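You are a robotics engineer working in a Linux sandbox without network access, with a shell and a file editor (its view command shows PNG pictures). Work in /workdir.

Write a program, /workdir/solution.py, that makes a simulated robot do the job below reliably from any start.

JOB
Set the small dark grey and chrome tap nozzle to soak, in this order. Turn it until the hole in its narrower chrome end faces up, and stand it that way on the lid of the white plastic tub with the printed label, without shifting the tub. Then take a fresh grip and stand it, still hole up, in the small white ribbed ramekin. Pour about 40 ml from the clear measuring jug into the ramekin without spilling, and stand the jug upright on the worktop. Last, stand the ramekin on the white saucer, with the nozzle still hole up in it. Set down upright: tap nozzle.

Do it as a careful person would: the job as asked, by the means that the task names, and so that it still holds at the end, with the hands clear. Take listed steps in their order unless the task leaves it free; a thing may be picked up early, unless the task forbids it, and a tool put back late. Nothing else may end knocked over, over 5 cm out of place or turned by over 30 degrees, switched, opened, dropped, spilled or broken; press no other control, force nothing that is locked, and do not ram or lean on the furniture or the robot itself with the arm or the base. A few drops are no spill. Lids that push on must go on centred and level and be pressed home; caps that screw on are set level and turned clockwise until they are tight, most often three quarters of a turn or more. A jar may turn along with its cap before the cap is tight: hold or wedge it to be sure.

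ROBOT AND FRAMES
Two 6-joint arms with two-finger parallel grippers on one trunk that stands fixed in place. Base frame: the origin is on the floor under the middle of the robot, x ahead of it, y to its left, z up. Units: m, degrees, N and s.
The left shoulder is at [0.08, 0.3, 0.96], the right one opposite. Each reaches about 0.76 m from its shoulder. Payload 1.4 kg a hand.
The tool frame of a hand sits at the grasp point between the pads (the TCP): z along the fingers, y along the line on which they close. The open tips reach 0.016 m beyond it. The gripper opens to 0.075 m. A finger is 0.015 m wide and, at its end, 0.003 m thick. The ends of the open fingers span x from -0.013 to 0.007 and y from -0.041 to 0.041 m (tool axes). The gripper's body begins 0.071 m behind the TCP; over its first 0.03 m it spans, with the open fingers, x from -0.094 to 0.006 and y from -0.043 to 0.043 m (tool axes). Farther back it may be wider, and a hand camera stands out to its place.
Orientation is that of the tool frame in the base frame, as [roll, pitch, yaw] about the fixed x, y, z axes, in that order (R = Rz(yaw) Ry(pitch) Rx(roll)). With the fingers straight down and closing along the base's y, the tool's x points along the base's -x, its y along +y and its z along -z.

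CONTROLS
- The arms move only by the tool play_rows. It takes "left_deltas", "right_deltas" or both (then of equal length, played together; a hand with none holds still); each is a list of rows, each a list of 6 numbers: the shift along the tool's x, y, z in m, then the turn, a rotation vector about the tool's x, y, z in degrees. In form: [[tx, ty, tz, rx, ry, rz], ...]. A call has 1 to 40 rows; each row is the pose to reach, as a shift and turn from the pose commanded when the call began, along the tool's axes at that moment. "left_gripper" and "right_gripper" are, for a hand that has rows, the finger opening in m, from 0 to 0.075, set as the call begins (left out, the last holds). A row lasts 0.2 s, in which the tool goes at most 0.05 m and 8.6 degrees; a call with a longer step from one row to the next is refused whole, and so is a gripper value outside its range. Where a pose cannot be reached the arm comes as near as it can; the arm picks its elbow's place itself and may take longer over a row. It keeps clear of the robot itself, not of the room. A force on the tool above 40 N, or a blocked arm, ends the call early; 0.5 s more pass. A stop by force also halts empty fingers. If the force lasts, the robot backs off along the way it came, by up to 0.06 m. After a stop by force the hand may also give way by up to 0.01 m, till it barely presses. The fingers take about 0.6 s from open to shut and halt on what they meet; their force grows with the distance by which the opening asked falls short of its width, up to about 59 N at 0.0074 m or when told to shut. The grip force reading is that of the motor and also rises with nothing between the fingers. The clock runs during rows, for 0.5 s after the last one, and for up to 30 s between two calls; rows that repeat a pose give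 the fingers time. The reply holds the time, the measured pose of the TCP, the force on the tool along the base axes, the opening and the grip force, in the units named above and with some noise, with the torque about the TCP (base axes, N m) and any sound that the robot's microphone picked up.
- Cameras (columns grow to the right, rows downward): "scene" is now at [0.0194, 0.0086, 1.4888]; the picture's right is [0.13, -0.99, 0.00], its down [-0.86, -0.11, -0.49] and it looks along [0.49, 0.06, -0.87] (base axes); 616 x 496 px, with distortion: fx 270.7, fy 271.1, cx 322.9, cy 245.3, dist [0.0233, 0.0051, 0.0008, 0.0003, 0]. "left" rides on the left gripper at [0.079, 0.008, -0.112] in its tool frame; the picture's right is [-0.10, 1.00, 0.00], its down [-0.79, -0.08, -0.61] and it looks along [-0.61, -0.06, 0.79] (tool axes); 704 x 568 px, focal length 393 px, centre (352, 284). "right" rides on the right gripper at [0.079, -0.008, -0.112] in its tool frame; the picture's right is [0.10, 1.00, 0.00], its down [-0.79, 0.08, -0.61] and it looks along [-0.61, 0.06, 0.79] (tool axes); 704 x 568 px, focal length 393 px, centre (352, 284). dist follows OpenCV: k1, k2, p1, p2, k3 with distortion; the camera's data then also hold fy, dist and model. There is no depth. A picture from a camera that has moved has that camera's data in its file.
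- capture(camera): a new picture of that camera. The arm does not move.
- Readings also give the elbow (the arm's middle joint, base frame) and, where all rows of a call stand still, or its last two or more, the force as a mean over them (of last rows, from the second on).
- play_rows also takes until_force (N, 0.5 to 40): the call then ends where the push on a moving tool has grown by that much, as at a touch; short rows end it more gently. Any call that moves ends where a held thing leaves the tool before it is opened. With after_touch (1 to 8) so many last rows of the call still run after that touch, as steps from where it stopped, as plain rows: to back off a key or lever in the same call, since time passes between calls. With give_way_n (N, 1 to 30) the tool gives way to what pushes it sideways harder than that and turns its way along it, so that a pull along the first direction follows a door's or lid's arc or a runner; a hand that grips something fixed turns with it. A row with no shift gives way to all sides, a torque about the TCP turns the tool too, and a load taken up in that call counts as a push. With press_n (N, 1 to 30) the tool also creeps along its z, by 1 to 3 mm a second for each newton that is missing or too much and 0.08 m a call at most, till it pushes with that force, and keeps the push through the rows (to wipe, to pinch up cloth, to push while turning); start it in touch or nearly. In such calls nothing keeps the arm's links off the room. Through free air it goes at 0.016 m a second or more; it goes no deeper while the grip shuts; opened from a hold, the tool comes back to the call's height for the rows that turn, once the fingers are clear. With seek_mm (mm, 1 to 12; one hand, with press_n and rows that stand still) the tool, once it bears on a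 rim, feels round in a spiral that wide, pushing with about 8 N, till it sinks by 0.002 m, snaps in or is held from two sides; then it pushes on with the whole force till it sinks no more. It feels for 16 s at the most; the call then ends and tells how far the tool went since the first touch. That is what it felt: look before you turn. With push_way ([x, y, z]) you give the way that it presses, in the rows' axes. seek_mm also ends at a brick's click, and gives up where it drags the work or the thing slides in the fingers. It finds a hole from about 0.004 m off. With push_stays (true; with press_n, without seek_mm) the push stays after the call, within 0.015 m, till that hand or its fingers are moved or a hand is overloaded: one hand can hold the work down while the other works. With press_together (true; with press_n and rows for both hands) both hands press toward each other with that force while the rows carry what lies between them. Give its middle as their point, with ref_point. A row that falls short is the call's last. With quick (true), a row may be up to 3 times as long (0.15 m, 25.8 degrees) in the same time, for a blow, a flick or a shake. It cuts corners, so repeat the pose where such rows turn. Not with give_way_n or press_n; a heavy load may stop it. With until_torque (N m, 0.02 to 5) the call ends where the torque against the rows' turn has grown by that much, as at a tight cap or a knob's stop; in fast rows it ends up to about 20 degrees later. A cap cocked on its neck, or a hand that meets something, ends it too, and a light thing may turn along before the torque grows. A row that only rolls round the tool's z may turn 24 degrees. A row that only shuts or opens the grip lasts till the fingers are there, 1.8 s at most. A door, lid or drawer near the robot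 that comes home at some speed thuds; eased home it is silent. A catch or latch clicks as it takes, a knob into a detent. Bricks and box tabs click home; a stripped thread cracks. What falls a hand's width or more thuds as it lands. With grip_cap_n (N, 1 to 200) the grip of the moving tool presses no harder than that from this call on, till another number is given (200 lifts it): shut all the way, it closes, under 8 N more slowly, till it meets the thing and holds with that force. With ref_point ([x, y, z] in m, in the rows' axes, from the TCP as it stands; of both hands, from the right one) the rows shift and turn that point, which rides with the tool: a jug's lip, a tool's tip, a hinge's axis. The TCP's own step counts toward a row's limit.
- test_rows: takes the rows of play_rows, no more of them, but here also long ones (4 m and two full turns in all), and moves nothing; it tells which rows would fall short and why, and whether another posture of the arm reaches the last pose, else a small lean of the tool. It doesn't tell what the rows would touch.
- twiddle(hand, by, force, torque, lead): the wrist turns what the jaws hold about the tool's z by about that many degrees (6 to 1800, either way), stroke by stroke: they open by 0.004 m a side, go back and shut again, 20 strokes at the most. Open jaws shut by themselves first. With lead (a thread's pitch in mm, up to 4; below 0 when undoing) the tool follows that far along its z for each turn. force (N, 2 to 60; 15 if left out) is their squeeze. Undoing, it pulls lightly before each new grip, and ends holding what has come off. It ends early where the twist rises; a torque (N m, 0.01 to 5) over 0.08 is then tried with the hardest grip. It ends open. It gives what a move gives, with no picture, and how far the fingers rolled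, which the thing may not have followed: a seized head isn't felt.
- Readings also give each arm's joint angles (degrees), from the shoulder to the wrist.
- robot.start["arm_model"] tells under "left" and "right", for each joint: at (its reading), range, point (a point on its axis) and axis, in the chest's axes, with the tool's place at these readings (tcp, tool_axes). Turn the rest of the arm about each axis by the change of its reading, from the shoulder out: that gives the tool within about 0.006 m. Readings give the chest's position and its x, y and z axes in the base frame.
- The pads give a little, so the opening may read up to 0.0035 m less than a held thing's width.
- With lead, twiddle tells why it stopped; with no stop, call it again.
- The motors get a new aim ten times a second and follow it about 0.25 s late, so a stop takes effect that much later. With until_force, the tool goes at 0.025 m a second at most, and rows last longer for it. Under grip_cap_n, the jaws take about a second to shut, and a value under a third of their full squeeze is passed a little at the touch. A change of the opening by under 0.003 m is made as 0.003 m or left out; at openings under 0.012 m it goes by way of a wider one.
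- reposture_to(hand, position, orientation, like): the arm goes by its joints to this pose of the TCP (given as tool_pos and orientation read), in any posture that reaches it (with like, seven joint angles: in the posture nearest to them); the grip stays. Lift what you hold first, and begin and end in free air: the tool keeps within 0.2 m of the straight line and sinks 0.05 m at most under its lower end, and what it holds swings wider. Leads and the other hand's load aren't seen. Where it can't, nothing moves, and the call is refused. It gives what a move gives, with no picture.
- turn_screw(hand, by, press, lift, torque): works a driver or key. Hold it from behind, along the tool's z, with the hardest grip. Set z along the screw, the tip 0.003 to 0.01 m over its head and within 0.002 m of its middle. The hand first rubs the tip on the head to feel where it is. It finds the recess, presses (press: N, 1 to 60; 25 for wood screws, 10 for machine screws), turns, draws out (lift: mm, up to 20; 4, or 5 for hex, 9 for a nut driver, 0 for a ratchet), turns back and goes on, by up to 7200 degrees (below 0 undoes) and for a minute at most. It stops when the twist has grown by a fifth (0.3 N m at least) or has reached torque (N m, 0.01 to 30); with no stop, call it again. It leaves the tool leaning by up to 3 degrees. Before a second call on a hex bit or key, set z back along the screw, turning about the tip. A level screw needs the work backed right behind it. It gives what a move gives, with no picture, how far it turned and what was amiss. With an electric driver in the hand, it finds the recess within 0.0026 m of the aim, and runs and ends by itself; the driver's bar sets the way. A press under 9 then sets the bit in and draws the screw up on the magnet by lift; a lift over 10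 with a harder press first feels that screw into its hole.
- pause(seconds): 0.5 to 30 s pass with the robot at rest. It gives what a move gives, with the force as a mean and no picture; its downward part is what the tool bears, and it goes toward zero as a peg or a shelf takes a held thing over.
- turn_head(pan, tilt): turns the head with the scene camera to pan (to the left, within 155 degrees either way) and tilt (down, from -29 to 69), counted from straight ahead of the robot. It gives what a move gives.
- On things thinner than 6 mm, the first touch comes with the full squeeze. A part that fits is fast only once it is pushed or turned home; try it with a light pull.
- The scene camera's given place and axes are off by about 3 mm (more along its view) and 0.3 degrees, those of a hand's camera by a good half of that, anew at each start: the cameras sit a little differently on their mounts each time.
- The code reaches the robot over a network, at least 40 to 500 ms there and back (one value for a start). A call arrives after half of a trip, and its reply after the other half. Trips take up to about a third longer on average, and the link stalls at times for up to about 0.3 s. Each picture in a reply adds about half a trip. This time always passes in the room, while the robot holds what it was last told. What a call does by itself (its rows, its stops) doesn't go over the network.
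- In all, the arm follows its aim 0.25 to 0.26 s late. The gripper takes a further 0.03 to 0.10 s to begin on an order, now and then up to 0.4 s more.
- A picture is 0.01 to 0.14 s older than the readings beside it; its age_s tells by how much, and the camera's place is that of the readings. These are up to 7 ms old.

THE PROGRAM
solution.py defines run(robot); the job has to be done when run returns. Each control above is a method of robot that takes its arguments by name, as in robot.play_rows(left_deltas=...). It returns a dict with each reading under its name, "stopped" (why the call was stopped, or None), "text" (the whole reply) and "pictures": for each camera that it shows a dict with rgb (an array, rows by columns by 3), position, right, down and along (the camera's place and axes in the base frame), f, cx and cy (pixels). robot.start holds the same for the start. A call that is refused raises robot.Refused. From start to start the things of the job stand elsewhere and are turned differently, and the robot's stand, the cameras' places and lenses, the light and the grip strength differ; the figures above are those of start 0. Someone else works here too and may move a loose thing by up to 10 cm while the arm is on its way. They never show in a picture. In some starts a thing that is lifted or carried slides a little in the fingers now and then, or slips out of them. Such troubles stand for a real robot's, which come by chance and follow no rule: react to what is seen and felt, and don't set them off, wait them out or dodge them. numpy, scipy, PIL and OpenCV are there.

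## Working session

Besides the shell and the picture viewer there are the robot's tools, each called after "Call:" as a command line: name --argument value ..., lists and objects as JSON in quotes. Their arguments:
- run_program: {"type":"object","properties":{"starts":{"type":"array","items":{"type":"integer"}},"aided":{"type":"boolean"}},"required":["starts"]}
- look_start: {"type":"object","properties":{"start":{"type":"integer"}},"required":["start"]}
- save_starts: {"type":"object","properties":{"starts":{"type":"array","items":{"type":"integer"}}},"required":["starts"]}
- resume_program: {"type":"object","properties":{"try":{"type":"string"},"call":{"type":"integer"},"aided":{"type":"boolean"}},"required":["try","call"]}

Start 0 reads:
time: 0.0
left_tool_pos: [0.3032, 0.2999, 0.8921]
left_orientation: [179.6, -0.5, 179.5]
left_force: [-1.3, -0.2, 0.8]
left_ft_torque: [-0.01, -0.01, 0.04]
left_finger_gap: 0.075
left_gripper_force: 0.0
left_joint angles: [0.3, 7.3, 0.0, 117.3, 55.9, 90.4, -0.2]
left_elbow: [0.1138, 0.3, 1.2219]
right_tool_pos: [0.3059, -0.2982, 0.8847]
right_orientation: [179.7, 0.2, -179.4]
right_force: [-0.5, 0.7, 0.4]
right_ft_torque: [-0.01, 0.01, 0.03]
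right_finger_gap: 0.075
right_gripper_force: 0.0
right_joint angles: [0.2, 7.9, 0.0, 118.4, 53.6, 89.7, -0.3]
right_elbow: [0.116, -0.3002, 1.222]
chest position: [0.0001, 0.0, 0.96]
chest axes: [[1.0, 0.0, 0.0], [0.0, 1.0, 0.0], [0.0, 0.0, 1.0]]
head pan, tilt: [7.5, 60.7]
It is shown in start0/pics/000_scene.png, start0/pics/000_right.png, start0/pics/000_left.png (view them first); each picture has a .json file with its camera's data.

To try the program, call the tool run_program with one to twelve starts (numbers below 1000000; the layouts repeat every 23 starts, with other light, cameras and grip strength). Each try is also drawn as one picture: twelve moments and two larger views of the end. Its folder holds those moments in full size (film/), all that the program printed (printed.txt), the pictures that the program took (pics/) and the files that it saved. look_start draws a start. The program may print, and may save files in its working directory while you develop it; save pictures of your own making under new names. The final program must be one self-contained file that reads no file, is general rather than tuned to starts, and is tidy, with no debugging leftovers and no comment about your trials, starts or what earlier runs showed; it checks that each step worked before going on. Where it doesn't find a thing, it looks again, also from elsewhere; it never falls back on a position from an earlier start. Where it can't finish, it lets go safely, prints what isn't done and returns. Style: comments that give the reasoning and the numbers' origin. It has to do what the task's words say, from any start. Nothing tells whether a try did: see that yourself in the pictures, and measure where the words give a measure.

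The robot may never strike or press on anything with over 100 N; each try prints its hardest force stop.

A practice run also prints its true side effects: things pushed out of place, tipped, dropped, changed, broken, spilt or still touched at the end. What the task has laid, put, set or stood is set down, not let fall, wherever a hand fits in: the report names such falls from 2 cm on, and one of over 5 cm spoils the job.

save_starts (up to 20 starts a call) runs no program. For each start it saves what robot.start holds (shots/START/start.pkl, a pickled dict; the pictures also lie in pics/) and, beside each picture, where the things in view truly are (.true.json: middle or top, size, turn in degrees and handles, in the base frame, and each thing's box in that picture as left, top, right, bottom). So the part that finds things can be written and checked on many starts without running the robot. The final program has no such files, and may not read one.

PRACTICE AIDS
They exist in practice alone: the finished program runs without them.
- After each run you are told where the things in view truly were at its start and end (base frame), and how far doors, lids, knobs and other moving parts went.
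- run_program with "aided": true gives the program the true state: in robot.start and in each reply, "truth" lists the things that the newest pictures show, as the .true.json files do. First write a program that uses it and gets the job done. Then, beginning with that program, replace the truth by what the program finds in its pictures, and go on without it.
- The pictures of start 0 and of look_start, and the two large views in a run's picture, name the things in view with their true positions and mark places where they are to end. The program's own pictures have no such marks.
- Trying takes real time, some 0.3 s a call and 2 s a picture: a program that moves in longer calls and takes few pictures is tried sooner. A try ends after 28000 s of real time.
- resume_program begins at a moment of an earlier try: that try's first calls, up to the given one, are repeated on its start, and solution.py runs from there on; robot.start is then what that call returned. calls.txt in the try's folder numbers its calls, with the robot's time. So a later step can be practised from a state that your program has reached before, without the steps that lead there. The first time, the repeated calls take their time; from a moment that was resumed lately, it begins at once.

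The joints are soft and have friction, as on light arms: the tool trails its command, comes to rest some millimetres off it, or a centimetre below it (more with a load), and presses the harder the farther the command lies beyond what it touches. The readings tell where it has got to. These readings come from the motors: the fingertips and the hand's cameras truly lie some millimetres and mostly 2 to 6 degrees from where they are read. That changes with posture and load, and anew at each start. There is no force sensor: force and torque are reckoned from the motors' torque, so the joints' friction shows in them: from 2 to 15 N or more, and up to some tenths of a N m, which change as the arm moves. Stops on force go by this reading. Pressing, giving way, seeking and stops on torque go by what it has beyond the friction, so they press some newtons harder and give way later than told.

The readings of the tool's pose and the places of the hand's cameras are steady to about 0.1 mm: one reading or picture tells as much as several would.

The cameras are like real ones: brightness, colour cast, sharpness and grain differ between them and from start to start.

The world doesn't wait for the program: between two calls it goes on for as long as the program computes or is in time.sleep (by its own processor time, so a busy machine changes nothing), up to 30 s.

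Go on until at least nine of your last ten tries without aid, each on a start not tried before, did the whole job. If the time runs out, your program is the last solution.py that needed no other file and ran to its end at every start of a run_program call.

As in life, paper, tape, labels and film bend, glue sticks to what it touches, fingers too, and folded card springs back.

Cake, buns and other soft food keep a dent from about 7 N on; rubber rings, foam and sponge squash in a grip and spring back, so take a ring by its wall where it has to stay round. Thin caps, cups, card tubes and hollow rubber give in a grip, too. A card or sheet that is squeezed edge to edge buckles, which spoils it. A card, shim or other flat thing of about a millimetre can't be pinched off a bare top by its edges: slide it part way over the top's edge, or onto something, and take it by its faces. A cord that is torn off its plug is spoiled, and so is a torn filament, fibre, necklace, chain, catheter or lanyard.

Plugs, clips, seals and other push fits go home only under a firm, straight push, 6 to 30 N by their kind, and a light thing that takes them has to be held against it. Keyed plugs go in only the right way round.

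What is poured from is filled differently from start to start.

```bash
cd /workdir; ls -laR . | head -50; cat start0/pics/*.json; nproc; free -g; python3 --version; pip list 2>/dev/null
```

```text
.:
total 16
drwxr-xr-x  4 agent agent 4096 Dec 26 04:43 .
drwxr-xr-x 22 root  root  4096 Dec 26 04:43 ..
drwxr-xr-x  2 agent agent 4096 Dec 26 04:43 pics
drwxr-xr-x  3 agent agent 4096 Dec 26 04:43 start0

./pics:
total 8
drwxr-xr-x 2 agent agent 4096 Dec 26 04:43 .
drwxr-xr-x 4 agent agent 4096 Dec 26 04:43 ..

./start0:
total 12
drwxr-xr-x 3 agent agent 4096 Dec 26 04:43 .
drwxr-xr-x 4 agent agent 4096 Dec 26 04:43 ..
drwxr-xr-x 2 agent agent 4096 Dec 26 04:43 pics

./start0/pics:
total 1488
drwxr-xr-x 2 agent agent   4096 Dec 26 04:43 .
drwxr-xr-x 3 agent agent   4096 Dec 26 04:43 ..
-rw-r--r-- 1 agent agent    197 Jan  1  1970 000_left.json
-rw-r--r-- 1 agent agent 554060 Jan  1  1970 000_left.png
-rw-r--r-- 1 agent agent    198 Jan  1  1970 000_right.json
-rw-r--r-- 1 agent agent 499616 Jan  1  1970 000_right.png
-rw-r--r-- 1 agent agent    275 Jan  1  1970 000_scene.json
-rw-r--r-- 1 agent agent 445501 Jan  1  1970 000_scene.png
{"position": [0.226, 0.3077, 1.0048], "right": [0.1068, 0.9942, 0.0049], "down": [0.7914, -0.0881, 0.605], "along": [0.6019, -0.0607, -0.7963], "f": 393.0, "cx": 352.0, "cy": 284.0, "age_s": 0.029}{"position": [0.2265, -0.3071, 0.9969], "right": [-0.1076, 0.9942, 0.0042], "down": [0.7839, 0.0822, 0.6154], "along": [0.6116, 0.0696, -0.7882], "f": 393.0, "cx": 352.0, "cy": 284.0, "age_s": 0.04}{"position": [0.0194, 0.0086, 1.4888], "right": [0.1299, -0.9915, 0.0], "down": [-0.8644, -0.1133, -0.4898], "along": [0.4857, 0.0637, -0.8718], "f": 270.7, "cx": 322.9, "cy": 245.3, "fy": 271.1, "dist": [0.0233, 0.0051, 0.0008, 0.0003, 0], "model": "radial",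 "age_s": 0.025}2
               total        used        free      shared  buff/cache   available
Mem:               3           0           3           0           0           3
Swap:              0           0           0
Python 3.13.15
```

View /workdir/start0/pics/000_scene.png

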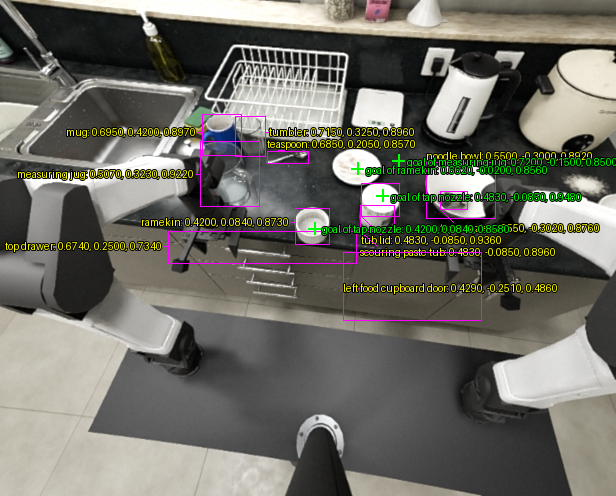

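View /workdir/start0/pics/000_right.png

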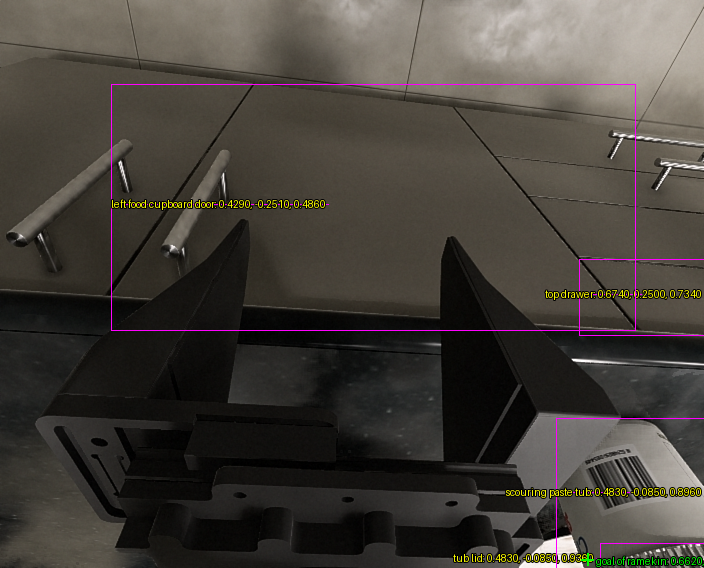

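View /workdir/start0/pics/000_left.png

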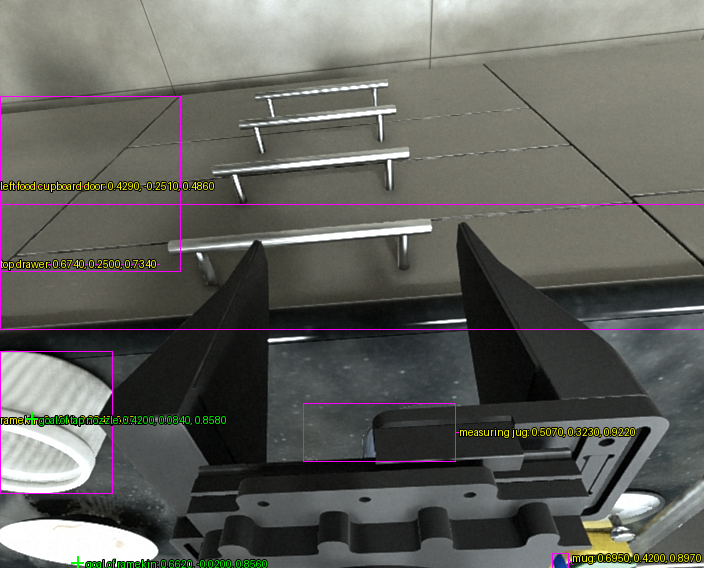

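Call:
save_starts --starts '[0,1,2,3,4,5,6,7,8,9,10,11,12,13,14,15,16,17,18,19]'

```text
shots/0: start.pkl, pics/000_scene.true.json, pics/000_right.true.json, pics/000_left.true.json
shots/1: start.pkl, pics/000_scene.true.json, pics/000_right.true.json, pics/000_left.true.json
shots/2: start.pkl, pics/000_scene.true.json, pics/000_right.true.json, pics/000_left.true.json
shots/3: start.pkl, pics/000_scene.true.json, pics/000_right.true.json, pics/000_left.true.json
shots/4: start.pkl, pics/000_scene.true.json, pics/000_right.true.json, pics/000_left.true.json
shots/5: start.pkl, pics/000_scene.true.json, pics/000_right.true.json, pics/000_left.true.json
shots/6: start.pkl, pics/000_scene.true.json, pics/000_right.true.json, pics/000_left.true.json
shots/7: start.pkl, pics/000_scene.true.json, pics/000_right.true.json, pics/000_left.true.json
shots/8: start.pkl, pics/000_scene.true.json, pics/000_right.true.json, pics/000_left.true.json
shots/9: start.pkl, pics/000_scene.true.json, pics/000_right.true.json, pics/000_left.true.json
shots/10: start.pkl, pics/000_scene.true.json, pics/000_right.true.json, pics/000_left.true.json
shots/11: start.pkl, pics/000_scene.true.json, pics/000_right.true.json, pics/000_left.true.json
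shots/12: start.pkl, pics/000_scene.true.json, pics/000_right.true.json, pics/000_left.true.json
shots/13: start.pkl, pics/000_scene.true.json, pics/000_right.true.json, pics/000_left.true.json
shots/14: start.pkl, pics/000_scene.true.json, pics/000_right.true.json, pics/000_left.true.json
shots/15: start.pkl, pics/000_scene.true.json, pics/000_right.true.json, pics/000_left.true.json
shots/16: start.pkl, pics/000_scene.true.json, pics/000_right.true.json, pics/000_left.true.json
shots/17: start.pkl, pics/000_scene.true.json, pics/000_right.true.json, pics/000_left.true.json
shots/18: start.pkl, pics/000_scene.true.json, pics/000_right.true.json, pics/000_left.true.json
shots/19: start.pkl, pics/000_scene.true.json, pics/000_right.true.json, pics/000_left.true.json
```

```bash
cd /workdir; python3 -c "
import numpy, scipy, cv2, PIL; print(numpy.__version__, scipy.__version__, cv2.__version__, PIL.__version__)"; ls -R shots | head -30; cat shots/0/pics/*scene*.true.json
```

```text
2.3.5 1.16.1 4.12.0 12.3.0
shots:
0
1
10
11
12
13
14
15
16
17
18
19
2
3
4
5
6
7
8
9

shots/0:
pics
start.pkl

shots/0/pics:
000_left.json
000_left.png
000_left.true.json
{"time_s": 0.0, "things": [{"name": "tap nozzle", "centre": [0.555, -0.302, 0.876], "size": [0.041, 0.039, 0.058], "yaw": 159.0, "tilt": 95, "foot_top_z": [0.848, 0.905], "box": [440, 191, 467, 209]}, {"name": "tub lid", "centre": [0.483, -0.085, 0.936], "size": [0.096, 0.094, 0.017], "yaw": 131.0, "tilt": 0, "foot_top_z": [0.928, 0.945], "box": [361, 183, 399, 216]}, {"name": "ramekin", "top": [0.42, 0.084, 0.858], "size": [0.058, 0.058], "yaw": -98.0}, {"name": "measuring jug", "centre": [0.507, 0.323, 0.922], "size": [0.173, 0.12, 0.145], "yaw": -115.0, "tilt": 0, "foot_top_z": [0.85, 0.995], "handles": [[0.473, 0.25, 0.93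]], "box": [200, 141, 259, 206]}, {"name": "ramekin", "centre": [0.42, 0.084, 0.873], "size": [0.09, 0.088, 0.046], "yaw": -98.0, "tilt": 0, "foot_top_z": [0.85, 0.896], "box": [295, 208, 329, 244]}, {"name": "right worktop", "top": [0.72, -0.15, 0.85], "size": [1.32, 0.62], "yaw": -90.0}, {"name": "used saucer", "top": [0.662, -0.02, 0.856], "size": [0.07, 0.07], "yaw": -91.0}, {"name": "noodle bowl", "centre": [0.55, -0.3, 0.892], "size": [0.19, 0.187, 0.085], "yaw": -90.0, "tilt": 0, "foot_top_z": [0.85, 0.935], "box": [426, 162, 495, 218]}, {"name": "scouring paste tub", "centre": [0.483, -0.085, 0.896], "size": [0.089, 0.089, 0.092], "yaw": 131.0, "tilt": 0, "foot_top_z": [0.85, 0.942], "box": [360, 205, 394, 231]}, {"name": "top drawer", "centre": [0.674, 0.25, 0.734], "handles": [[0.382, 0.25, 0.752]], "moves": "slides", "axis": [-1.0, 0.0, 0.0], "now": 0.0, "shut_open": [0.0, 0.575], "box": [168, 231, 356, 263]}, {"name": "teaspoon", "centre": [0.685, 0.205, 0.857], "size": [0.14, 0.029, 0.014], "yaw": -68.0, "tilt": 0, "foot_top_z": [0.85, 0.864], "handles": [[0.678, 0.223, 0.857]], "box": [267, 151, 308, 163]}, {"name": "tumbler", "centre": [0.715, 0.325, 0.896], "size": [0.08, 0.078, 0.092], "yaw": -90.0, "tilt": 0, "foot_top_z": [0.85, 0.942], "box": [235, 116, 265, 156]}, {"name": "mug", "centre": [0.695, 0.42, 0.897], "size": [0.116, 0.078, 0.095], "yaw": 145.0, "tilt": 0, "foot_top_z": [0.85, 0.945], "handles": [[0.651, 0.451, 0.905]], "box": [202, 114, 241, 155]}, {"name": "left food cupboard door", "centre": [0.429, -0.251, 0.486], "handles": [[0.382, -0.403, 0.697]], "moves": "turns", "axis": [0.0, 0.0, -1.0], "pivot": [0.42, -0.051, 0.484], "now": 0.0, "shut_open": [0.0, 108.0], "box": [343, 252, 481, 320]}]}
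```

Call:
save_starts --starts '[20,21,22,23,24,25,26,27,28,29,30,31,32,33,34,35,36,37,38,39]'

```text
shots/20: start.pkl, pics/000_scene.true.json, pics/000_right.true.json, pics/000_left.true.json
shots/21: start.pkl, pics/000_scene.true.json, pics/000_right.true.json, pics/000_left.true.json
shots/22: start.pkl, pics/000_scene.true.json, pics/000_right.true.json, pics/000_left.true.json
shots/23: start.pkl, pics/000_scene.true.json, pics/000_right.true.json, pics/000_left.true.json
shots/24: start.pkl, pics/000_scene.true.json, pics/000_right.true.json, pics/000_left.true.json
shots/25: start.pkl, pics/000_scene.true.json, pics/000_right.true.json, pics/000_left.true.json
shots/26: start.pkl, pics/000_scene.true.json, pics/000_right.true.json, pics/000_left.true.json
shots/27: start.pkl, pics/000_scene.true.json, pics/000_right.true.json, pics/000_left.true.json
shots/28: start.pkl, pics/000_scene.true.json, pics/000_right.true.json, pics/000_left.true.json
shots/29: start.pkl, pics/000_scene.true.json, pics/000_right.true.json, pics/000_left.true.json
shots/30: start.pkl, pics/000_scene.true.json, pics/000_right.true.json, pics/000_left.true.json
shots/31: start.pkl, pics/000_scene.true.json, pics/000_right.true.json, pics/000_left.true.json
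shots/32: start.pkl, pics/000_scene.true.json, pics/000_right.true.json, pics/000_left.true.json
shots/33: start.pkl, pics/000_scene.true.json, pics/000_right.true.json, pics/000_left.true.json
shots/34: start.pkl, pics/000_scene.true.json, pics/000_right.true.json, pics/000_left.true.json
shots/35: start.pkl, pics/000_scene.true.json, pics/000_right.true.json, pics/000_left.true.json
shots/36: start.pkl, pics/000_scene.true.json, pics/000_right.true.json, pics/000_left.true.json
shots/37: start.pkl, pics/000_scene.true.json, pics/000_right.true.json, pics/000_left.true.json
shots/38: start.pkl, pics/000_scene.true.json, pics/000_right.true.json, pics/000_left.true.json
shots/39: start.pkl, pics/000_scene.true.json, pics/000_right.true.json, pics/000_left.true.json
```

```bash
cd /workdir; python3 -c "
import pickle, json, numpy as np
s=pickle.load(open('shots/0/start.pkl','rb'))
for k,v in s.items():
    if k=='pictures':
        for c,p in v.items(): print(c,{a:(b if a!='rgb' else b.shape) for a,b in p.items()})
    else: print(k,repr(v))
for i in range(40):
    t=json.load(open(f'shots/{i}/pics/000_scene.true.json'))
    print('---',i)
    for th in t['things']:
        if th['name'] in('tap nozzle','tub lid','ramekin','measuring jug','used saucer','noodle bowl','right worktop') and not(th['name']=='ramekin' and 'top' in th):
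            print('  ',{k:v for k,v in th.items() if k not in('box',)})
" | cut -c1-1500 | head -150
```

```text
stopped None
text 'time: 0.0\nleft_tool_pos: [0.3032, 0.2999, 0.8921]\nleft_orientation: [179.6, -0.5, 179.5]\nleft_force: [-1.3, -0.2, 0.8]\nleft_ft_torque: [-0.01, -0.01, 0.04]\nleft_finger_gap: 0.075\nleft_gripper_force: 0.0\nleft_joint angles: [0.3, 7.3, 0.0, 117.3, 55.9, 90.4, -0.2]\nleft_elbow: [0.1138, 0.3, 1.2219]\nright_tool_pos: [0.3059, -0.2982, 0.8847]\nright_orientation: [179.7, 0.2, -179.4]\nright_force: [-0.5, 0.7, 0.4]\nright_ft_torque: [-0.01, 0.01, 0.03]\nright_finger_gap: 0.075\nright_gripper_force: 0.0\nright_joint angles: [0.2, 7.9, 0.0, 118.4, 53.6, 89.7, -0.3]\nright_elbow: [0.116, -0.3002, 1.222]\nchest position: [0.0001, 0.0, 0.96]\nchest axes: [[1.0, 0.0, 0.0], [0.0, 1.0, 0.0], [0.0, 0.0, 1.0]]\nhead pan, tilt: [7.5, 60.7]'
time 0.0
left_tool_pos [0.3032, 0.2999, 0.8921]
left_orientation [179.6, -0.5, 179.5]
left_force [-1.3, -0.2, 0.8]
left_ft_torque [-0.01, -0.01, 0.04]
left_finger_gap 0.075
left_gripper_force 0.0
left_joint angles [0.3, 7.3, 0.0, 117.3, 55.9, 90.4, -0.2]
left_elbow [0.1138, 0.3, 1.2219]
right_tool_pos [0.3059, -0.2982, 0.8847]
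right_orientation [179.7, 0.2, -179.4]
right_force [-0.5, 0.7, 0.4]
right_ft_torque [-0.01, 0.01, 0.03]
right_finger_gap 0.075
right_gripper_force 0.0
right_joint angles [0.2, 7.9, 0.0, 118.4, 53.6, 89.7, -0.3]
right_elbow [0.116, -0.3002, 1.222]
chest position [0.0001, 0.0, 0.96]
chest axes [[1.0, 0.0, 0.0], [0.0, 1.0, 0.0], [0.0, 0.0, 1.0]]
head pan, tilt [7.5, 60.7]
scene {'position': array([0.0194, 0.0086, 1.4888]), 'right': array([ 0.1299, -0.9915,  0.    ]), 'down': array([-0.8644, -0.1133, -0.4898]), 'along': array([ 0.4857,  0.0637, -0.8718]), 'f': 270.7, 'cx': 322.9, 'cy': 245.3, 'fy': 271.1, 'dist': array([0.0233, 0.0051, 0.0008, 0.0003, 0.    ]), 'model': 'radial', 'age_s': 0.025, 'rgb': (496, 616, 3)}
right {'position': array([ 0.2265, -0.3071,  0.9969]), 'right': array([-0.1076,  0.9942,  0.0042]), 'down': array([0.7839, 0.0822, 0.6154]), 'along': array([ 0.6116,  0.0696, -0.7882]), 'f': 393.0, 'cx': 352.0, 'cy': 284.0, 'age_s': 0.04, 'rgb': (568, 704, 3)}
left {'position': array([0.226 , 0.3077, 1.0048]), 'right': array([0.1068, 0.9942, 0.0049]), 'down': array([ 0.7914, -0.0881,  0.605 ]), 'along': array([ 0.6019, -0.0607, -0.7963]), 'f': 393.0, 'cx': 352.0, 'cy': 284.0, 'age_s': 0.029, 'rgb': (568, 704, 3)}
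arm_model {'left': {'at': [0.32, 7.3, 0.0, 117.32, 55.9, 90.39, -0.23], 'range': [[-148.0, 173.0], [-88.0, 118.0], [0.0, 0.0], [2.0, 175.0], [-88.0, 88.0], [2.0, 178.0], [-118.0, 118.0]], 'point': [[0.06, 0.3, -0.0409], [0.08, 0.2999, 0.0], [0.08, 0.2999, 0.0], [0.1135, 0.2997, 0.2619], [0.3492, 0.2984, 0.172], [0.3881, 0.2982, 0.0977], [0.3483, 0.2986, 0.0627]], 'axis': [[0.0, 0.0, -1.0], [0.0055, 1.0, 0.0], [0.0, 0.0, 0.0], [0.0055, 1.0, 0.0], [0.0055, 1.0, 0.0], [0.9999, -0.0055, -0.0091], [0.0091, -0.0068, 0.9999]], 'slides': [False, False, False, False, False, False, False], 'tcp': [0.3031, 0.3, -0.0679], 'tool_axes': [[-0.9999, 0.0094, 0.0091], [0.0095, 0.9999, 0.0067], [-0.0091, 0.0068, -0.9999]]}, 'right': {'at': [0.24, 7.88, 0.0, 118.37, 53.59, 89.68, -0.32], 'range': [[-148.0, 173.0], [-88.0, 118.0], [0.0, 0.0], [2.0, 175.0], [-88.0, 88.0], [2.0, 178.0], [-118.0, 118.0]], 'point': [[0.06, -0.3, -0.0409], [0.08, -0.2999, 0.0], [0.08, -0.2999, 0.0], [0.1162, -0.2997, 0.2615], [0.3493, -0.2987, 0.165], [0.389, -0.2986, 0.0911], [0.3496, -0.2986, 0.0557]], 'axis': [[0.0, 0.0, 1.0], [-0.0043, 1.0, 0.0], [0.0, 0.0, 0.0], [-0.0043, 1.0, 0.0], [-0.0043, 1.0, 0.0], [-1.0, -0.0043, -0.0028], [0.0028, 0.0056, -1.0]], 'slides': [False, False, False, False, False, False, False], 'tcp': [0.3059, -0.2983, -0.0754], 'tool_axes': [[-0.9999, -0.0098, -0.0028], [-0.0099, 0.9999, 0.0055], [0.0028, 0.0056, -1.0]]}}
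--- 0
   {'name': 'tap nozzle', 'centre': [0.555, -0.302, 0.876], 'size': [0.041, 0.039, 0.058], 'yaw': 159.0, 'tilt': 95, 'foot_top_z': [0.848, 0.905]}
   {'name': 'tub lid', 'centre': [0.483, -0.085, 0.936], 'size': [0.096, 0.094, 0.017], 'yaw': 131.0, 'tilt': 0, 'foot_top_z': [0.928, 0.945]}
   {'name': 'measuring jug', 'centre': [0.507, 0.323, 0.922], 'size': [0.173, 0.12, 0.145], 'yaw': -115.0, 'tilt': 0, 'foot_top_z': [0.85, 0.995], 'handles': [[0.473, 0.25, 0.93]]}
   {'name': 'ramekin', 'centre': [0.42, 0.084, 0.873], 'size': [0.09, 0.088, 0.046], 'yaw': -98.0, 'tilt': 0, 'foot_top_z': [0.85, 0.896]}
   {'name': 'right worktop', 'top': [0.72, -0.15, 0.85], 'size': [1.32, 0.62], 'yaw': -90.0}
   {'name': 'used saucer', 'top': [0.662, -0.02, 0.856], 'size': [0.07, 0.07], 'yaw': -91.0}
   {'name': 'noodle bowl', 'centre': [0.55, -0.3, 0.892], 'size': [0.19, 0.187, 0.085], 'yaw': -90.0, 'tilt': 0, 'foot_top_z': [0.85, 0.935]}
--- 1
   {'name': 'tap nozzle', 'centre': [0.555, -0.302, 0.876], 'size': [0.041, 0.039, 0.058], 'yaw': 159.0, 'tilt': 95, 'foot_top_z': [0.848, 0.905]}
   {'name': 'tub lid', 'centre': [0.541, -0.116, 0.936], 'size': [0.096, 0.094, 0.017], 'yaw': -11.0, 'tilt': 0, 'foot_top_z': [0.928, 0.945]}
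   {'name': 'measuring jug', 'centre': [0.458, 0.299, 0.922], 'size': [0.173, 0.12, 0.145], 'yaw': -83.0, 'tilt': 0, 'foot_top_z': [0.85, 0.995], 'handles': [[0.467, 0.22, 0.93]]}
   {'name': 'ramekin', 'centre': [0.525, 0.018, 0.873], 'size': [0.09, 0.088, 0.046], 'yaw': 83.0, 'tilt': 0, 'foot_top_z': [0.85, 0.896]}
   {'name': 'right worktop', 'top': [0.72, -0.15, 0.85], 'size': [1.32, 0.62], 'yaw': -90.0}
   {'name': 'used saucer', 'top': [0.68, 0.0, 0.856], 'size': [0.07, 0.07], 'yaw': -90.0}
   {'name': 'noodle bowl', 'centre': [0.55, -0.3, 0.892], 'size': [0.19, 0.187, 0.085], 'yaw': -90.0, 'tilt': 0, 'foot_top_z': [0.85, 0.935]}
--- 2
   {'name': 'tap nozzle', 'centre': [0.555, -0.352, 0.876], 'size': [0.041, 0.039, 0.058], 'yaw': 159.0, 'tilt': 95, 'foot_top_z': [0.848, 0.905]}
   {'name': 'tub lid', 'centre': [0.474, -0.095, 0.936], 'size': [0.096, 0.094, 0.017], 'yaw': 50.0, 'tilt': 0, 'foot_top_z': [0.928, 0.945]}
   {'name': 'measuring jug', 'centre': [0.478, 0.292, 0.922], 'size': [0.173, 0.12, 0.145], 'yaw': 36.0, 'tilt': 0, 'foot_top_z': [0.85, 0.995], 'handles': [[0.542, 0.34, 0.93]]}
   {'name': 'ramekin', 'centre': [0.455, 0.087, 0.873], 'size': [0.09, 0.088, 0.046], 'yaw': 124.0, 'tilt': 0, 'foot_top_z': [0.85, 0.896]}
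   {'name': 'right worktop', 'top': [0.72, -0.2, 0.85], 'size': [1.32, 0.62], 'yaw': -90.0}
   {'name': 'used saucer', 'top': [0.716, -0.154, 0.856], 'size': [0.07, 0.07], 'yaw': -6.0}
   {'name': 'noodle bowl', 'centre': [0.55, -0.35, 0.892], 'size': [0.19, 0.187, 0.085], 'yaw': -90.0, 'tilt': 0, 'foot_top_z': [0.85, 0.935]}
--- 3
   {'name': 'tap nozzle', 'centre': [0.555, -0.302, 0.876], 'size': [0.041, 0.039, 0.058], 'yaw': 159.0, 'tilt': 95, 'foot_top_z': [0.848, 0.905]}
   {'name': 'tub lid', 'centre': [0.438, -0.038, 0.936], 'size': [0.096, 0.094, 0.017], 'yaw': -75.0, 'tilt': 0, 'foot_top_z': [0.928, 0.945]}
   {'name': 'measuring jug', 'centre': [0.463, 0.309, 0.922], 'size': [0.173, 0.12, 0.145], 'yaw': 19.0, 'tilt': 0, 'foot_top_z': [0.85, 0.995], 'handles': [[0.539, 0.335, 0.93]]}
   {'name': 'ramekin', 'centre': [0.444, 0.13, 0.873], 'size': [0.09, 0.088, 0.046], 'yaw': -57.0, 'tilt': 0, 'foot_top_z': [0.85, 0.896]}
   {'name': 'right worktop', 'top': [0.72, -0.15, 0.85], 'size': [1.32, 0.62], 'yaw': -90.0}
   {'name': 'used saucer', 'top': [0.66, 0.028, 0.856], 'size': [0.07, 0.07], 'yaw': 0.0}
   {'name': 'noodle bowl', 'centre': [0.55, -0.3, 0.892], 'size': [0.19, 0.187, 0.085], 'yaw': -90.0, 'tilt': 0, 'foot_top_z': [0.85, 0.935]}
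--- 4
   {'name': 'tap nozzle', 'centre': [0.555, -0.302, 0.876], 'size': [0.041, 0.039, 0.058], 'yaw': 159.0, 'tilt': 95, 'foot_top_z': [0.848, 0.905]}
   {'name': 'tub lid', 'centre': [0.443, -0.069, 0.936], 'size': [0.096, 0.094, 0.017], 'yaw': -71.0, 'tilt': 0, 'foot_top_z': [0.928, 0.945]}
   {'name': 'measuring jug', 'centre': [0.474, 0.292, 0.922], 'size': [0.173, 0.12, 0.145], 'yaw': -33.0, 'tilt': 0, 'foot_top_z': [0.85, 0.995], 'handles': [[0.542, 0.249, 0.93]]}
   {'name': 'ramekin', 'centre': [0.549, 0.118, 0.873], 'size': [0.09, 0.088, 0.046], 'yaw': 86.0, 'tilt': 0, 'foot_top_z': [0.85, 0.896]}
   {'name': 'right worktop', 'top': [0.72, -0.15, 0.85], 'size': [1.32, 0.62], 'yaw': -90.0}
   {'name': 'used saucer', 'top': [0.655, -0.065, 0.856], 'size': [0.07, 0.07], 'yaw': 111.0}
   {'name': 'noodle bowl', 'centre': [0.55, -0.3, 0.892], 'size': [0.19, 0.187, 0.085], 'yaw': -90.0, 'tilt': 0, 'foot_top_z': [0.85, 0.935]}
--- 5
   {'name': 'tap nozzle', 'centre': [0.555, -0.302, 0.876], 'size': [0.041, 0.039, 0.058], 'yaw': 159.0, 'tilt': 95, 'foot_top_z': [0.848, 0.905]}
   {'name': 'tub lid', 'centre': [0.418, -0.032, 0.936], 'size': [0.096, 0.094, 0.017], 'yaw': -178.0, 'tilt': 0, 'foot_top_z': [0.928, 0.945]}
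   {'name': 'measuring jug', 'centre': [0.496, 0.259, 0.922], 'size': [0.173, 0.12, 0.145], 'yaw': -100.0, 'tilt': 0, 'foot_top_z': [0.85, 0.995], 'handles': [[0.482, 0.179, 0.93]]}
   {'name': 'ramekin', 'centre': [0.552, 0.063, 0.873], 'size': [0.09, 0.088, 0.046], 'yaw': 160.0, 'tilt': 0, 'foot_top_z': [0.85, 0.896]}
   {'name': 'right worktop', 'top': [0.72, -0.15, 0.85], 'size': [1.32, 0.62], 'yaw': -90.0}
   {'name': 'used saucer', 'top': [0.685, -0.087, 0.856], 'size': [0.07, 0.07], 'yaw': 4.0}
   {'name': 'noodle bowl', 'centre': [0.55, -0.3, 0.892], 'size': [0.19, 0.187, 0.085], 'yaw': -90.0, 'tilt': 0, 'foot_top_z': [0.85, 0.935]}
--- 6
   {'name': 'tap nozzle', 'centre': [0.555, -0.302, 0.876], 'size': [0.041, 0.039, 0.058], 'yaw': 159.0, 'tilt': 95, 'foot_top_z': [0.848, 0.905]}
   {'name': 'tub lid', 'centre': [0.453, -0.133, 0.936], 'size': [0.096, 0.094, 0.017], 'yaw': -89.0, 'tilt': 0, 'foot_top_z': [0.928, 0.945]}
   {'name': 'measuring jug', 'centre': [0.48, 0.291, 0.922], 'size': [0.173, 0.12, 0.145], 'yaw': 107.0, 'tilt': 0, 'foot_top_z': [0.85, 0.995], 'handles': [[0.456, 0.368, 0.93]]}
   {'name': 'ramekin', 'centre': [0.456, 0.061, 0.873], 'size': [0.09, 0.088, 0.046], 'yaw': 51.0, 'tilt': 0, 'foot_top_z': [0.85, 0.896]}
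   {'name': 'right worktop', 'top': [0.72, -0.15, 0.85], 'size': [1.32, 0.62], 'yaw': -90.0}
   {'name': 'used saucer', 'top': [0.66, -0.096, 0.856], 'size': [0.07, 0.07], 'yaw': 7.0}
   {'name': 'noodle bowl', 'centre': [0.55, -0.3, 0.892], 'size': [0.19, 0.187, 0.085], 'yaw': -90.0, 'tilt': 0, 'foot_top_z': [0.85, 0.935]}
--- 7
   {'name': 'tap nozzle', 'centre': [0.555, -0.402, 0.876], 'size': [0.041, 0.039, 0.058], 'yaw': 159.0, 'tilt': 95, 'foot_top_z': [0.848, 0.905]}
   {'name': 'tub lid', 'centre': [0.485, -0.18, 0.936], 'size': [0.096, 0.094, 0.017], 'yaw': 73.0, 'tilt': 0, 'foot_top_z': [0.928, 0.945]}
   {'name': 'measuring jug', 'centre': [0.482, 0.192, 0.922], 'size': [0.173, 0.12, 0.145], 'yaw': -25.0, 'tilt': 0, 'foot_top_z': [0.85, 0.995], 'handles': [[0.555, 0.157, 0.93]]}
   {'name': 'ramekin', 'centre': [0.452, -0.045, 0.873], 'size': [0.09, 0.088, 0.046], 'yaw': -160.0, 'tilt': 0, 'foot_top_z': [0.85, 0.896]}
   {'name': 'right worktop', 'top': [0.72, -0.25, 0.85], 'size': [1.32, 0.62], 'yaw': -90.0}
   {'name': 'used saucer', 'top': [0.732, -0.176, 0.856], 'size': [0.07, 0.07], 'yaw': -37.0}
   {'name': 'noodle bowl', 'centre': [0.55, -0.4, 0.892], 'size': [0.19, 0.187, 0.085], 'yaw': -90.0, 'tilt': 0, 'foot_top_z': [0.85, 0.935]}
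--- 8
   {'name': 'tap nozzle', 'centre': [0.505, -0.352, 0.876], 'size': [0.041, 0.039, 0.058], 'yaw': 159.0, 'tilt': 95, 'foot_top_z': [0.848, 0.905]}
   {'name': 'tub lid', 'centre': [0.432, -0.135, 0.936], 'size': [0.096, 0.094, 0.017], 'yaw': -167.0, 'tilt': 0, 'foot_top_z': [0.928, 0.945]}
   {'name': 'measuring jug', 'centre': [0.441, 0.333, 0.922], 'size': [0.173, 0.12, 0.145], 'yaw': 58.0, 'tilt': 0, 'foot_top_z': [0.85, 0.995], 'handles': [[0.484, 0.401, 0.93]]}
   {'name': 'ramekin', 'centre': [0.434, -0.01, 0.873], 'size': [0.09, 0.088, 0.046], 'yaw': 18.0, 'tilt': 0, 'foot_top_z': [0.85, 0.896]}
   {'name': 'right worktop', 'top': [0.67, -0.2, 0.85], 'size': [1.32, 0.62], 'yaw': -90.0}
   {'name': 'used saucer', 'top': [0.606, -0.025, 0.856], 'size': [0.07, 0.07], 'yaw': -176.0}
   {'name': 'noodle bowl', 'centre': [0.5, -0.35, 0.892], 'size': [0.19, 0.187, 0.085], 'yaw': -90.0, 'tilt': 0, 'foot_top_z': [0.85, 0.935]}
--- 9
   {'name': 'tap nozzle', 'centre': [0.505, -0.302, 0.876], 'size': [0.041, 0.039, 0.058], 'yaw': 159.0, 'tilt': 95, 'foot_top_z': [0.848, 0.905]}
   {'name': 'tub lid', 'centre': [0.468, -0.109, 0.936], 'size': [0.096, 0.094, 0.017], 'yaw': -10.0, 'tilt': 0, 'foot_top_z': [0.928, 0.945]}
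   {'name': 'measuring jug', 'centre': [0.408, 0.275, 0.922], 'size': [0.173, 0.12, 0.145], 'yaw': -126.0, 'tilt': 0, 'foot_top_z': [0.85, 0.995], 'handles': [[0.361, 0.21, 0.93]]}
   {'name': 'ramekin', 'centre': [0.478, 0.028, 0.873], 'size': [0.09, 0.088, 0.046], 'yaw': 28.0, 'tilt': 0, 'foot_top_z': [0.85, 0.896]}
   {'name': 'right worktop', 'top': [0.67, -0.15, 0.85], 'size': [1.32, 0.62], 'yaw': -90.0}
   {'name': 'used saucer', 'top': [0.63, 0.0, 0.856], 'size': [0.07, 0.07], 'yaw': -90.0}
   {'name': 'noodle bowl', 'centre': [0.5, -0.3, 0.892], 'size': [0.19, 0.187, 0.085], 'yaw': -90.0, 'tilt': 0, 'foot_top_z': [0.85, 0.935]}
--- 10
   {'name': 'tap nozzle', 'centre': [0.555, -0.302, 0.876], 'size': [0.041, 0.039, 0.058], 'yaw': 159.0, 'tilt': 95, 'foot_top_z': [0.848, 0.905]}
   {'name': 'tub lid', 'centre': [0.424, -0.049, 0.936], 'size': [0.096, 0.094, 0.017], 'yaw': -8.0, 'tilt': 0, 'foot_top_z': [0.928, 0.945]}
   {'name': 'measuring jug', 'centre': [0.486, 0.221, 0.922], 'size': [0.173, 0.12, 0.145], 'yaw': -157.0, 'tilt': 0, 'foot_top_z': [0.85, 0.995], 'handles': [[0.412, 0.189, 0.93]]}
   {'name': 'ramekin', 'centre': [0.428, 0.068, 0.873], 'size': [0.09, 0.088, 0.046], 'yaw': 98.0, 'tilt': 0, 'foot_top_z': [0.85, 0.896]}
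   {'name': 'right worktop', 'top': [0.72, -0.15, 0.85], 'size': [1.32, 0.62], 'yaw': -90.0}
   {'name': 'used saucer', 'top': [0.661, -0.03, 0.856], 'size': [0.07, 0.07], 'yaw': -95.0}
   {'name': 'noodle bowl', 'centre': [0.55, -0.3, 0.892], 'size': [0.19, 0.187, 0.085], 'yaw': -90.0, 'tilt': 0, 'foot_top_z': [0.85, 0.935]}
--- 11
   {'name': 'tap nozzle', 'centre': [0.555, -0.302, 0.876], 'size': [0.041, 0.039, 0.058], 'yaw': 159.0, 'tilt': 95, 'foot_top_z': [0.848, 0.905]}
   {'name': 'tub lid', 'centre': [0.537, -0.038, 0.936], 'size': [0.096, 0.094, 0.017], 'yaw': -77.0, 'tilt': 0, 'foot_top_z': [0.928, 0.945]}
   {'name': 'measuring jug', 'centre': [0.472, 0.28, 0.922], 'size': [0.173, 0.12, 0.145], 'yaw': -160.0, 'tilt': 0, 'foot_top_z': [0.85, 0.995], 'handles': [[0.397, 0.252, 0.93]]}
   {'name': 'ramekin', 'centre': [0.416, 0.074, 0.873], 'size': [0.09, 0.088, 0.046], 'yaw': 5.0, 'tilt': 0, 'foot_top_z': [0.85, 0.896]}
   {'name': 'right worktop', 'top': [0.72, -0.15, 0.85], 'size': [1.32, 0.62], 'yaw': -90.0}
   {'name': 'used saucer', 'top': [0.723, -0.094, 0.856], 'size': [0.07, 0.07], 'yaw': -171.0}
   {'name': 'noodle bowl', 'centre': [0.55, -0.3, 0.892], 'size': [0.19, 0.187, 0.085], 'yaw': -90.0, 'tilt': 0, 'foot_top_z': [0.85, 0.935]}
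--- 12
   {'name': 'tap nozzle', 'centre': [0.555, -0.302, 0.876], 'size': [0.041, 0.039, 0.058], 'yaw': 159.0, 'tilt': 95, 'foot_top_z': [0.848, 0.905]}
   {'name': 'tub lid', 'centre': [0.499, -0.061, 0.936], 'size': [0.096, 0.094, 0.017], 'yaw': -77.0, 'tilt': 0, 'foot_top_z': [0.928, 0.945]}
   {'name': 'measuring jug', 'centre': [0.446, 0.282, 0.922], 'size': [0.173, 0.12, 0.145], 'yaw': -68.0, 'tilt': 0, 'foot_top_z': [0.85, 0.995], 'handles': [[0.476, 0.208, 0.93]]}
   {'name': 'ramekin', 'centre': [0.453, 0.073, 0.873], 'size': [0.09, 0.088, 0.046], 'yaw': 143.0, 'tilt': 0, 'foot_top_z': [0.85, 0.896]}
   {'name': 'right worktop', 'top': [0.72, -0.15, 0.85], 'size': [1.32, 0.62], 'yaw': -90.0}
   {'name': 'used saucer', 'top': [0.709, -0.077, 0.856], 'size': [0.07, 0.07], 'yaw': -141.0}
   {'name': 'noodle bowl', 'centre': [0.55, -0.3, 0.892], 'size': [0.19, 0.187, 0.085], 'yaw': -90.0, 'tilt': 0, 'foot_top_z': [0.85, 0.935]}
--- 13
   {'name': 'tap nozzle', 'centre': [0.555, -0.302, 0.876], 'size': [0.041, 0.039, 0.058], 'yaw': 159.0, 'tilt': 95, 'foot_top_z': [0.848, 0.905]}
   {'name': 'tub lid', 'centre': [0.494, -0.118, 0.936], 'size': [0.096, 0.094, 0.017], 'yaw': 167.0, 'tilt': 0, 'foot_top_z': [0.928, 0.945]}
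   {'name': 'measuring jug', 'centre': [0.476, 0.331, 0.922], 'size': [0.173, 0.12, 0.145], 'yaw': 161.0, 'tilt': 0, 'foot_top_z': [0.85, 0.995], 'handles': [[0.4, 0.357, 0.93]]}
   {'name': 'ramekin', 'centre': [0.546, 0.066, 0.873], 'size': [0.09, 0.088, 0.046], 'yaw': -178.0, 'tilt': 0, 'foot_top_z': [0.85, 0.896]}
   {'name': 'right worktop', 'top': [0.72, -0.15, 0.85], 'size': [1.32, 0.62], 'yaw': -90.0}
   {'name': 'used saucer', 'top': [0.68, 0.0, 0.856], 'size': [0.07, 0.07], 'yaw': -90.0}
   {'name': 'noodle bowl', 'centre': [0.55, -0.3, 0.892], 'size': [0.19, 0.187, 0.085], 'yaw': -90.0, 'tilt': 0, 'foot_top_z': [0.85, 0.935]}
--- 14
   {'name': 'tap nozzle', 'centre': [0.555, -0.352, 0.876], 'size': [0.041, 0.039, 0.058], 'yaw': 159.0, 'tilt': 95, 'foot_top_z': [0.848, 0.905]}
   {'name': 'tub lid', 'centre': [0.486, -0.092, 0.936], 'size': [0.096, 0.094, 0.017], 'yaw': 33.0, 'tilt': 0, 'foot_top_z': [0.928, 0.945]}
   {'name': 'measuring jug', 'centre': [0.489, 0.195, 0.922], 'size': [0.173, 0.12, 0.145], 'yaw': -165.0, 'tilt': 0, 'foot_top_z': [0.85, 0.995], 'handles': [[0.411, 0.174, 0.93]]}
   {'name': 'ramekin', 'centre': [0.485, 0.031, 0.873], 'size': [0.09, 0.088, 0.046], 'yaw': 94.0, 'tilt': 0, 'foot_top_z': [0.85, 0.896]}
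   {'name': 'right worktop', 'top': [0.72, -0.2, 0.85], 'size': [1.32, 0.62], 'yaw': -90.0}
   {'name': 'used saucer', 'top': [0.677, -0.099, 0.856], 'size': [0.07, 0.07], 'yaw': 175.0}
   {'name': 'noodle bowl', 'centre': [0.55, -0.35, 0.892], 'size': [0.19, 0.187, 0.085], 'yaw': -90.0, 'tilt': 0, 'foot_top_z': [0.85, 0.935]}
--- 15
   {'name': 'tap nozzle', 'centre': [0.555, -0.302, 0.876], 'size': [0.041, 0.039, 0.058], 'yaw': 159.0, 'tilt': 95, 'foot_top_z': [0.848, 0.905]}
   {'name': 'tub lid', 'centre': [0.464, -0.105, 0.936], 'size': [0.096, 0.094, 0.017], 'yaw': -8.0, 'tilt': 0, 'foot_top_z': [0.928, 0.945]}
   {'name': 'measuring jug', 'centre': [0.477, 0.241, 0.922], 'size': [0.173, 0.12, 0.145], 'yaw': 166.0, 'tilt': 0, 'foot_top_z': [0.85, 0.995], 'handles': [[0.399, 0.26, 0.93]]}Traceback (most recent call last):
  File "<string>", line 13, in <module>
    print('  ',{k:v for k,v in th.items() if k not in('box',)})
    ~~~~~^^^^^^^^^^^^^^^^^^^^^^^^^^^^^^^^^^^^^^^^^^^^^^^^^^^^^^
BrokenPipeError: [Errno 32] Broken pipe
```

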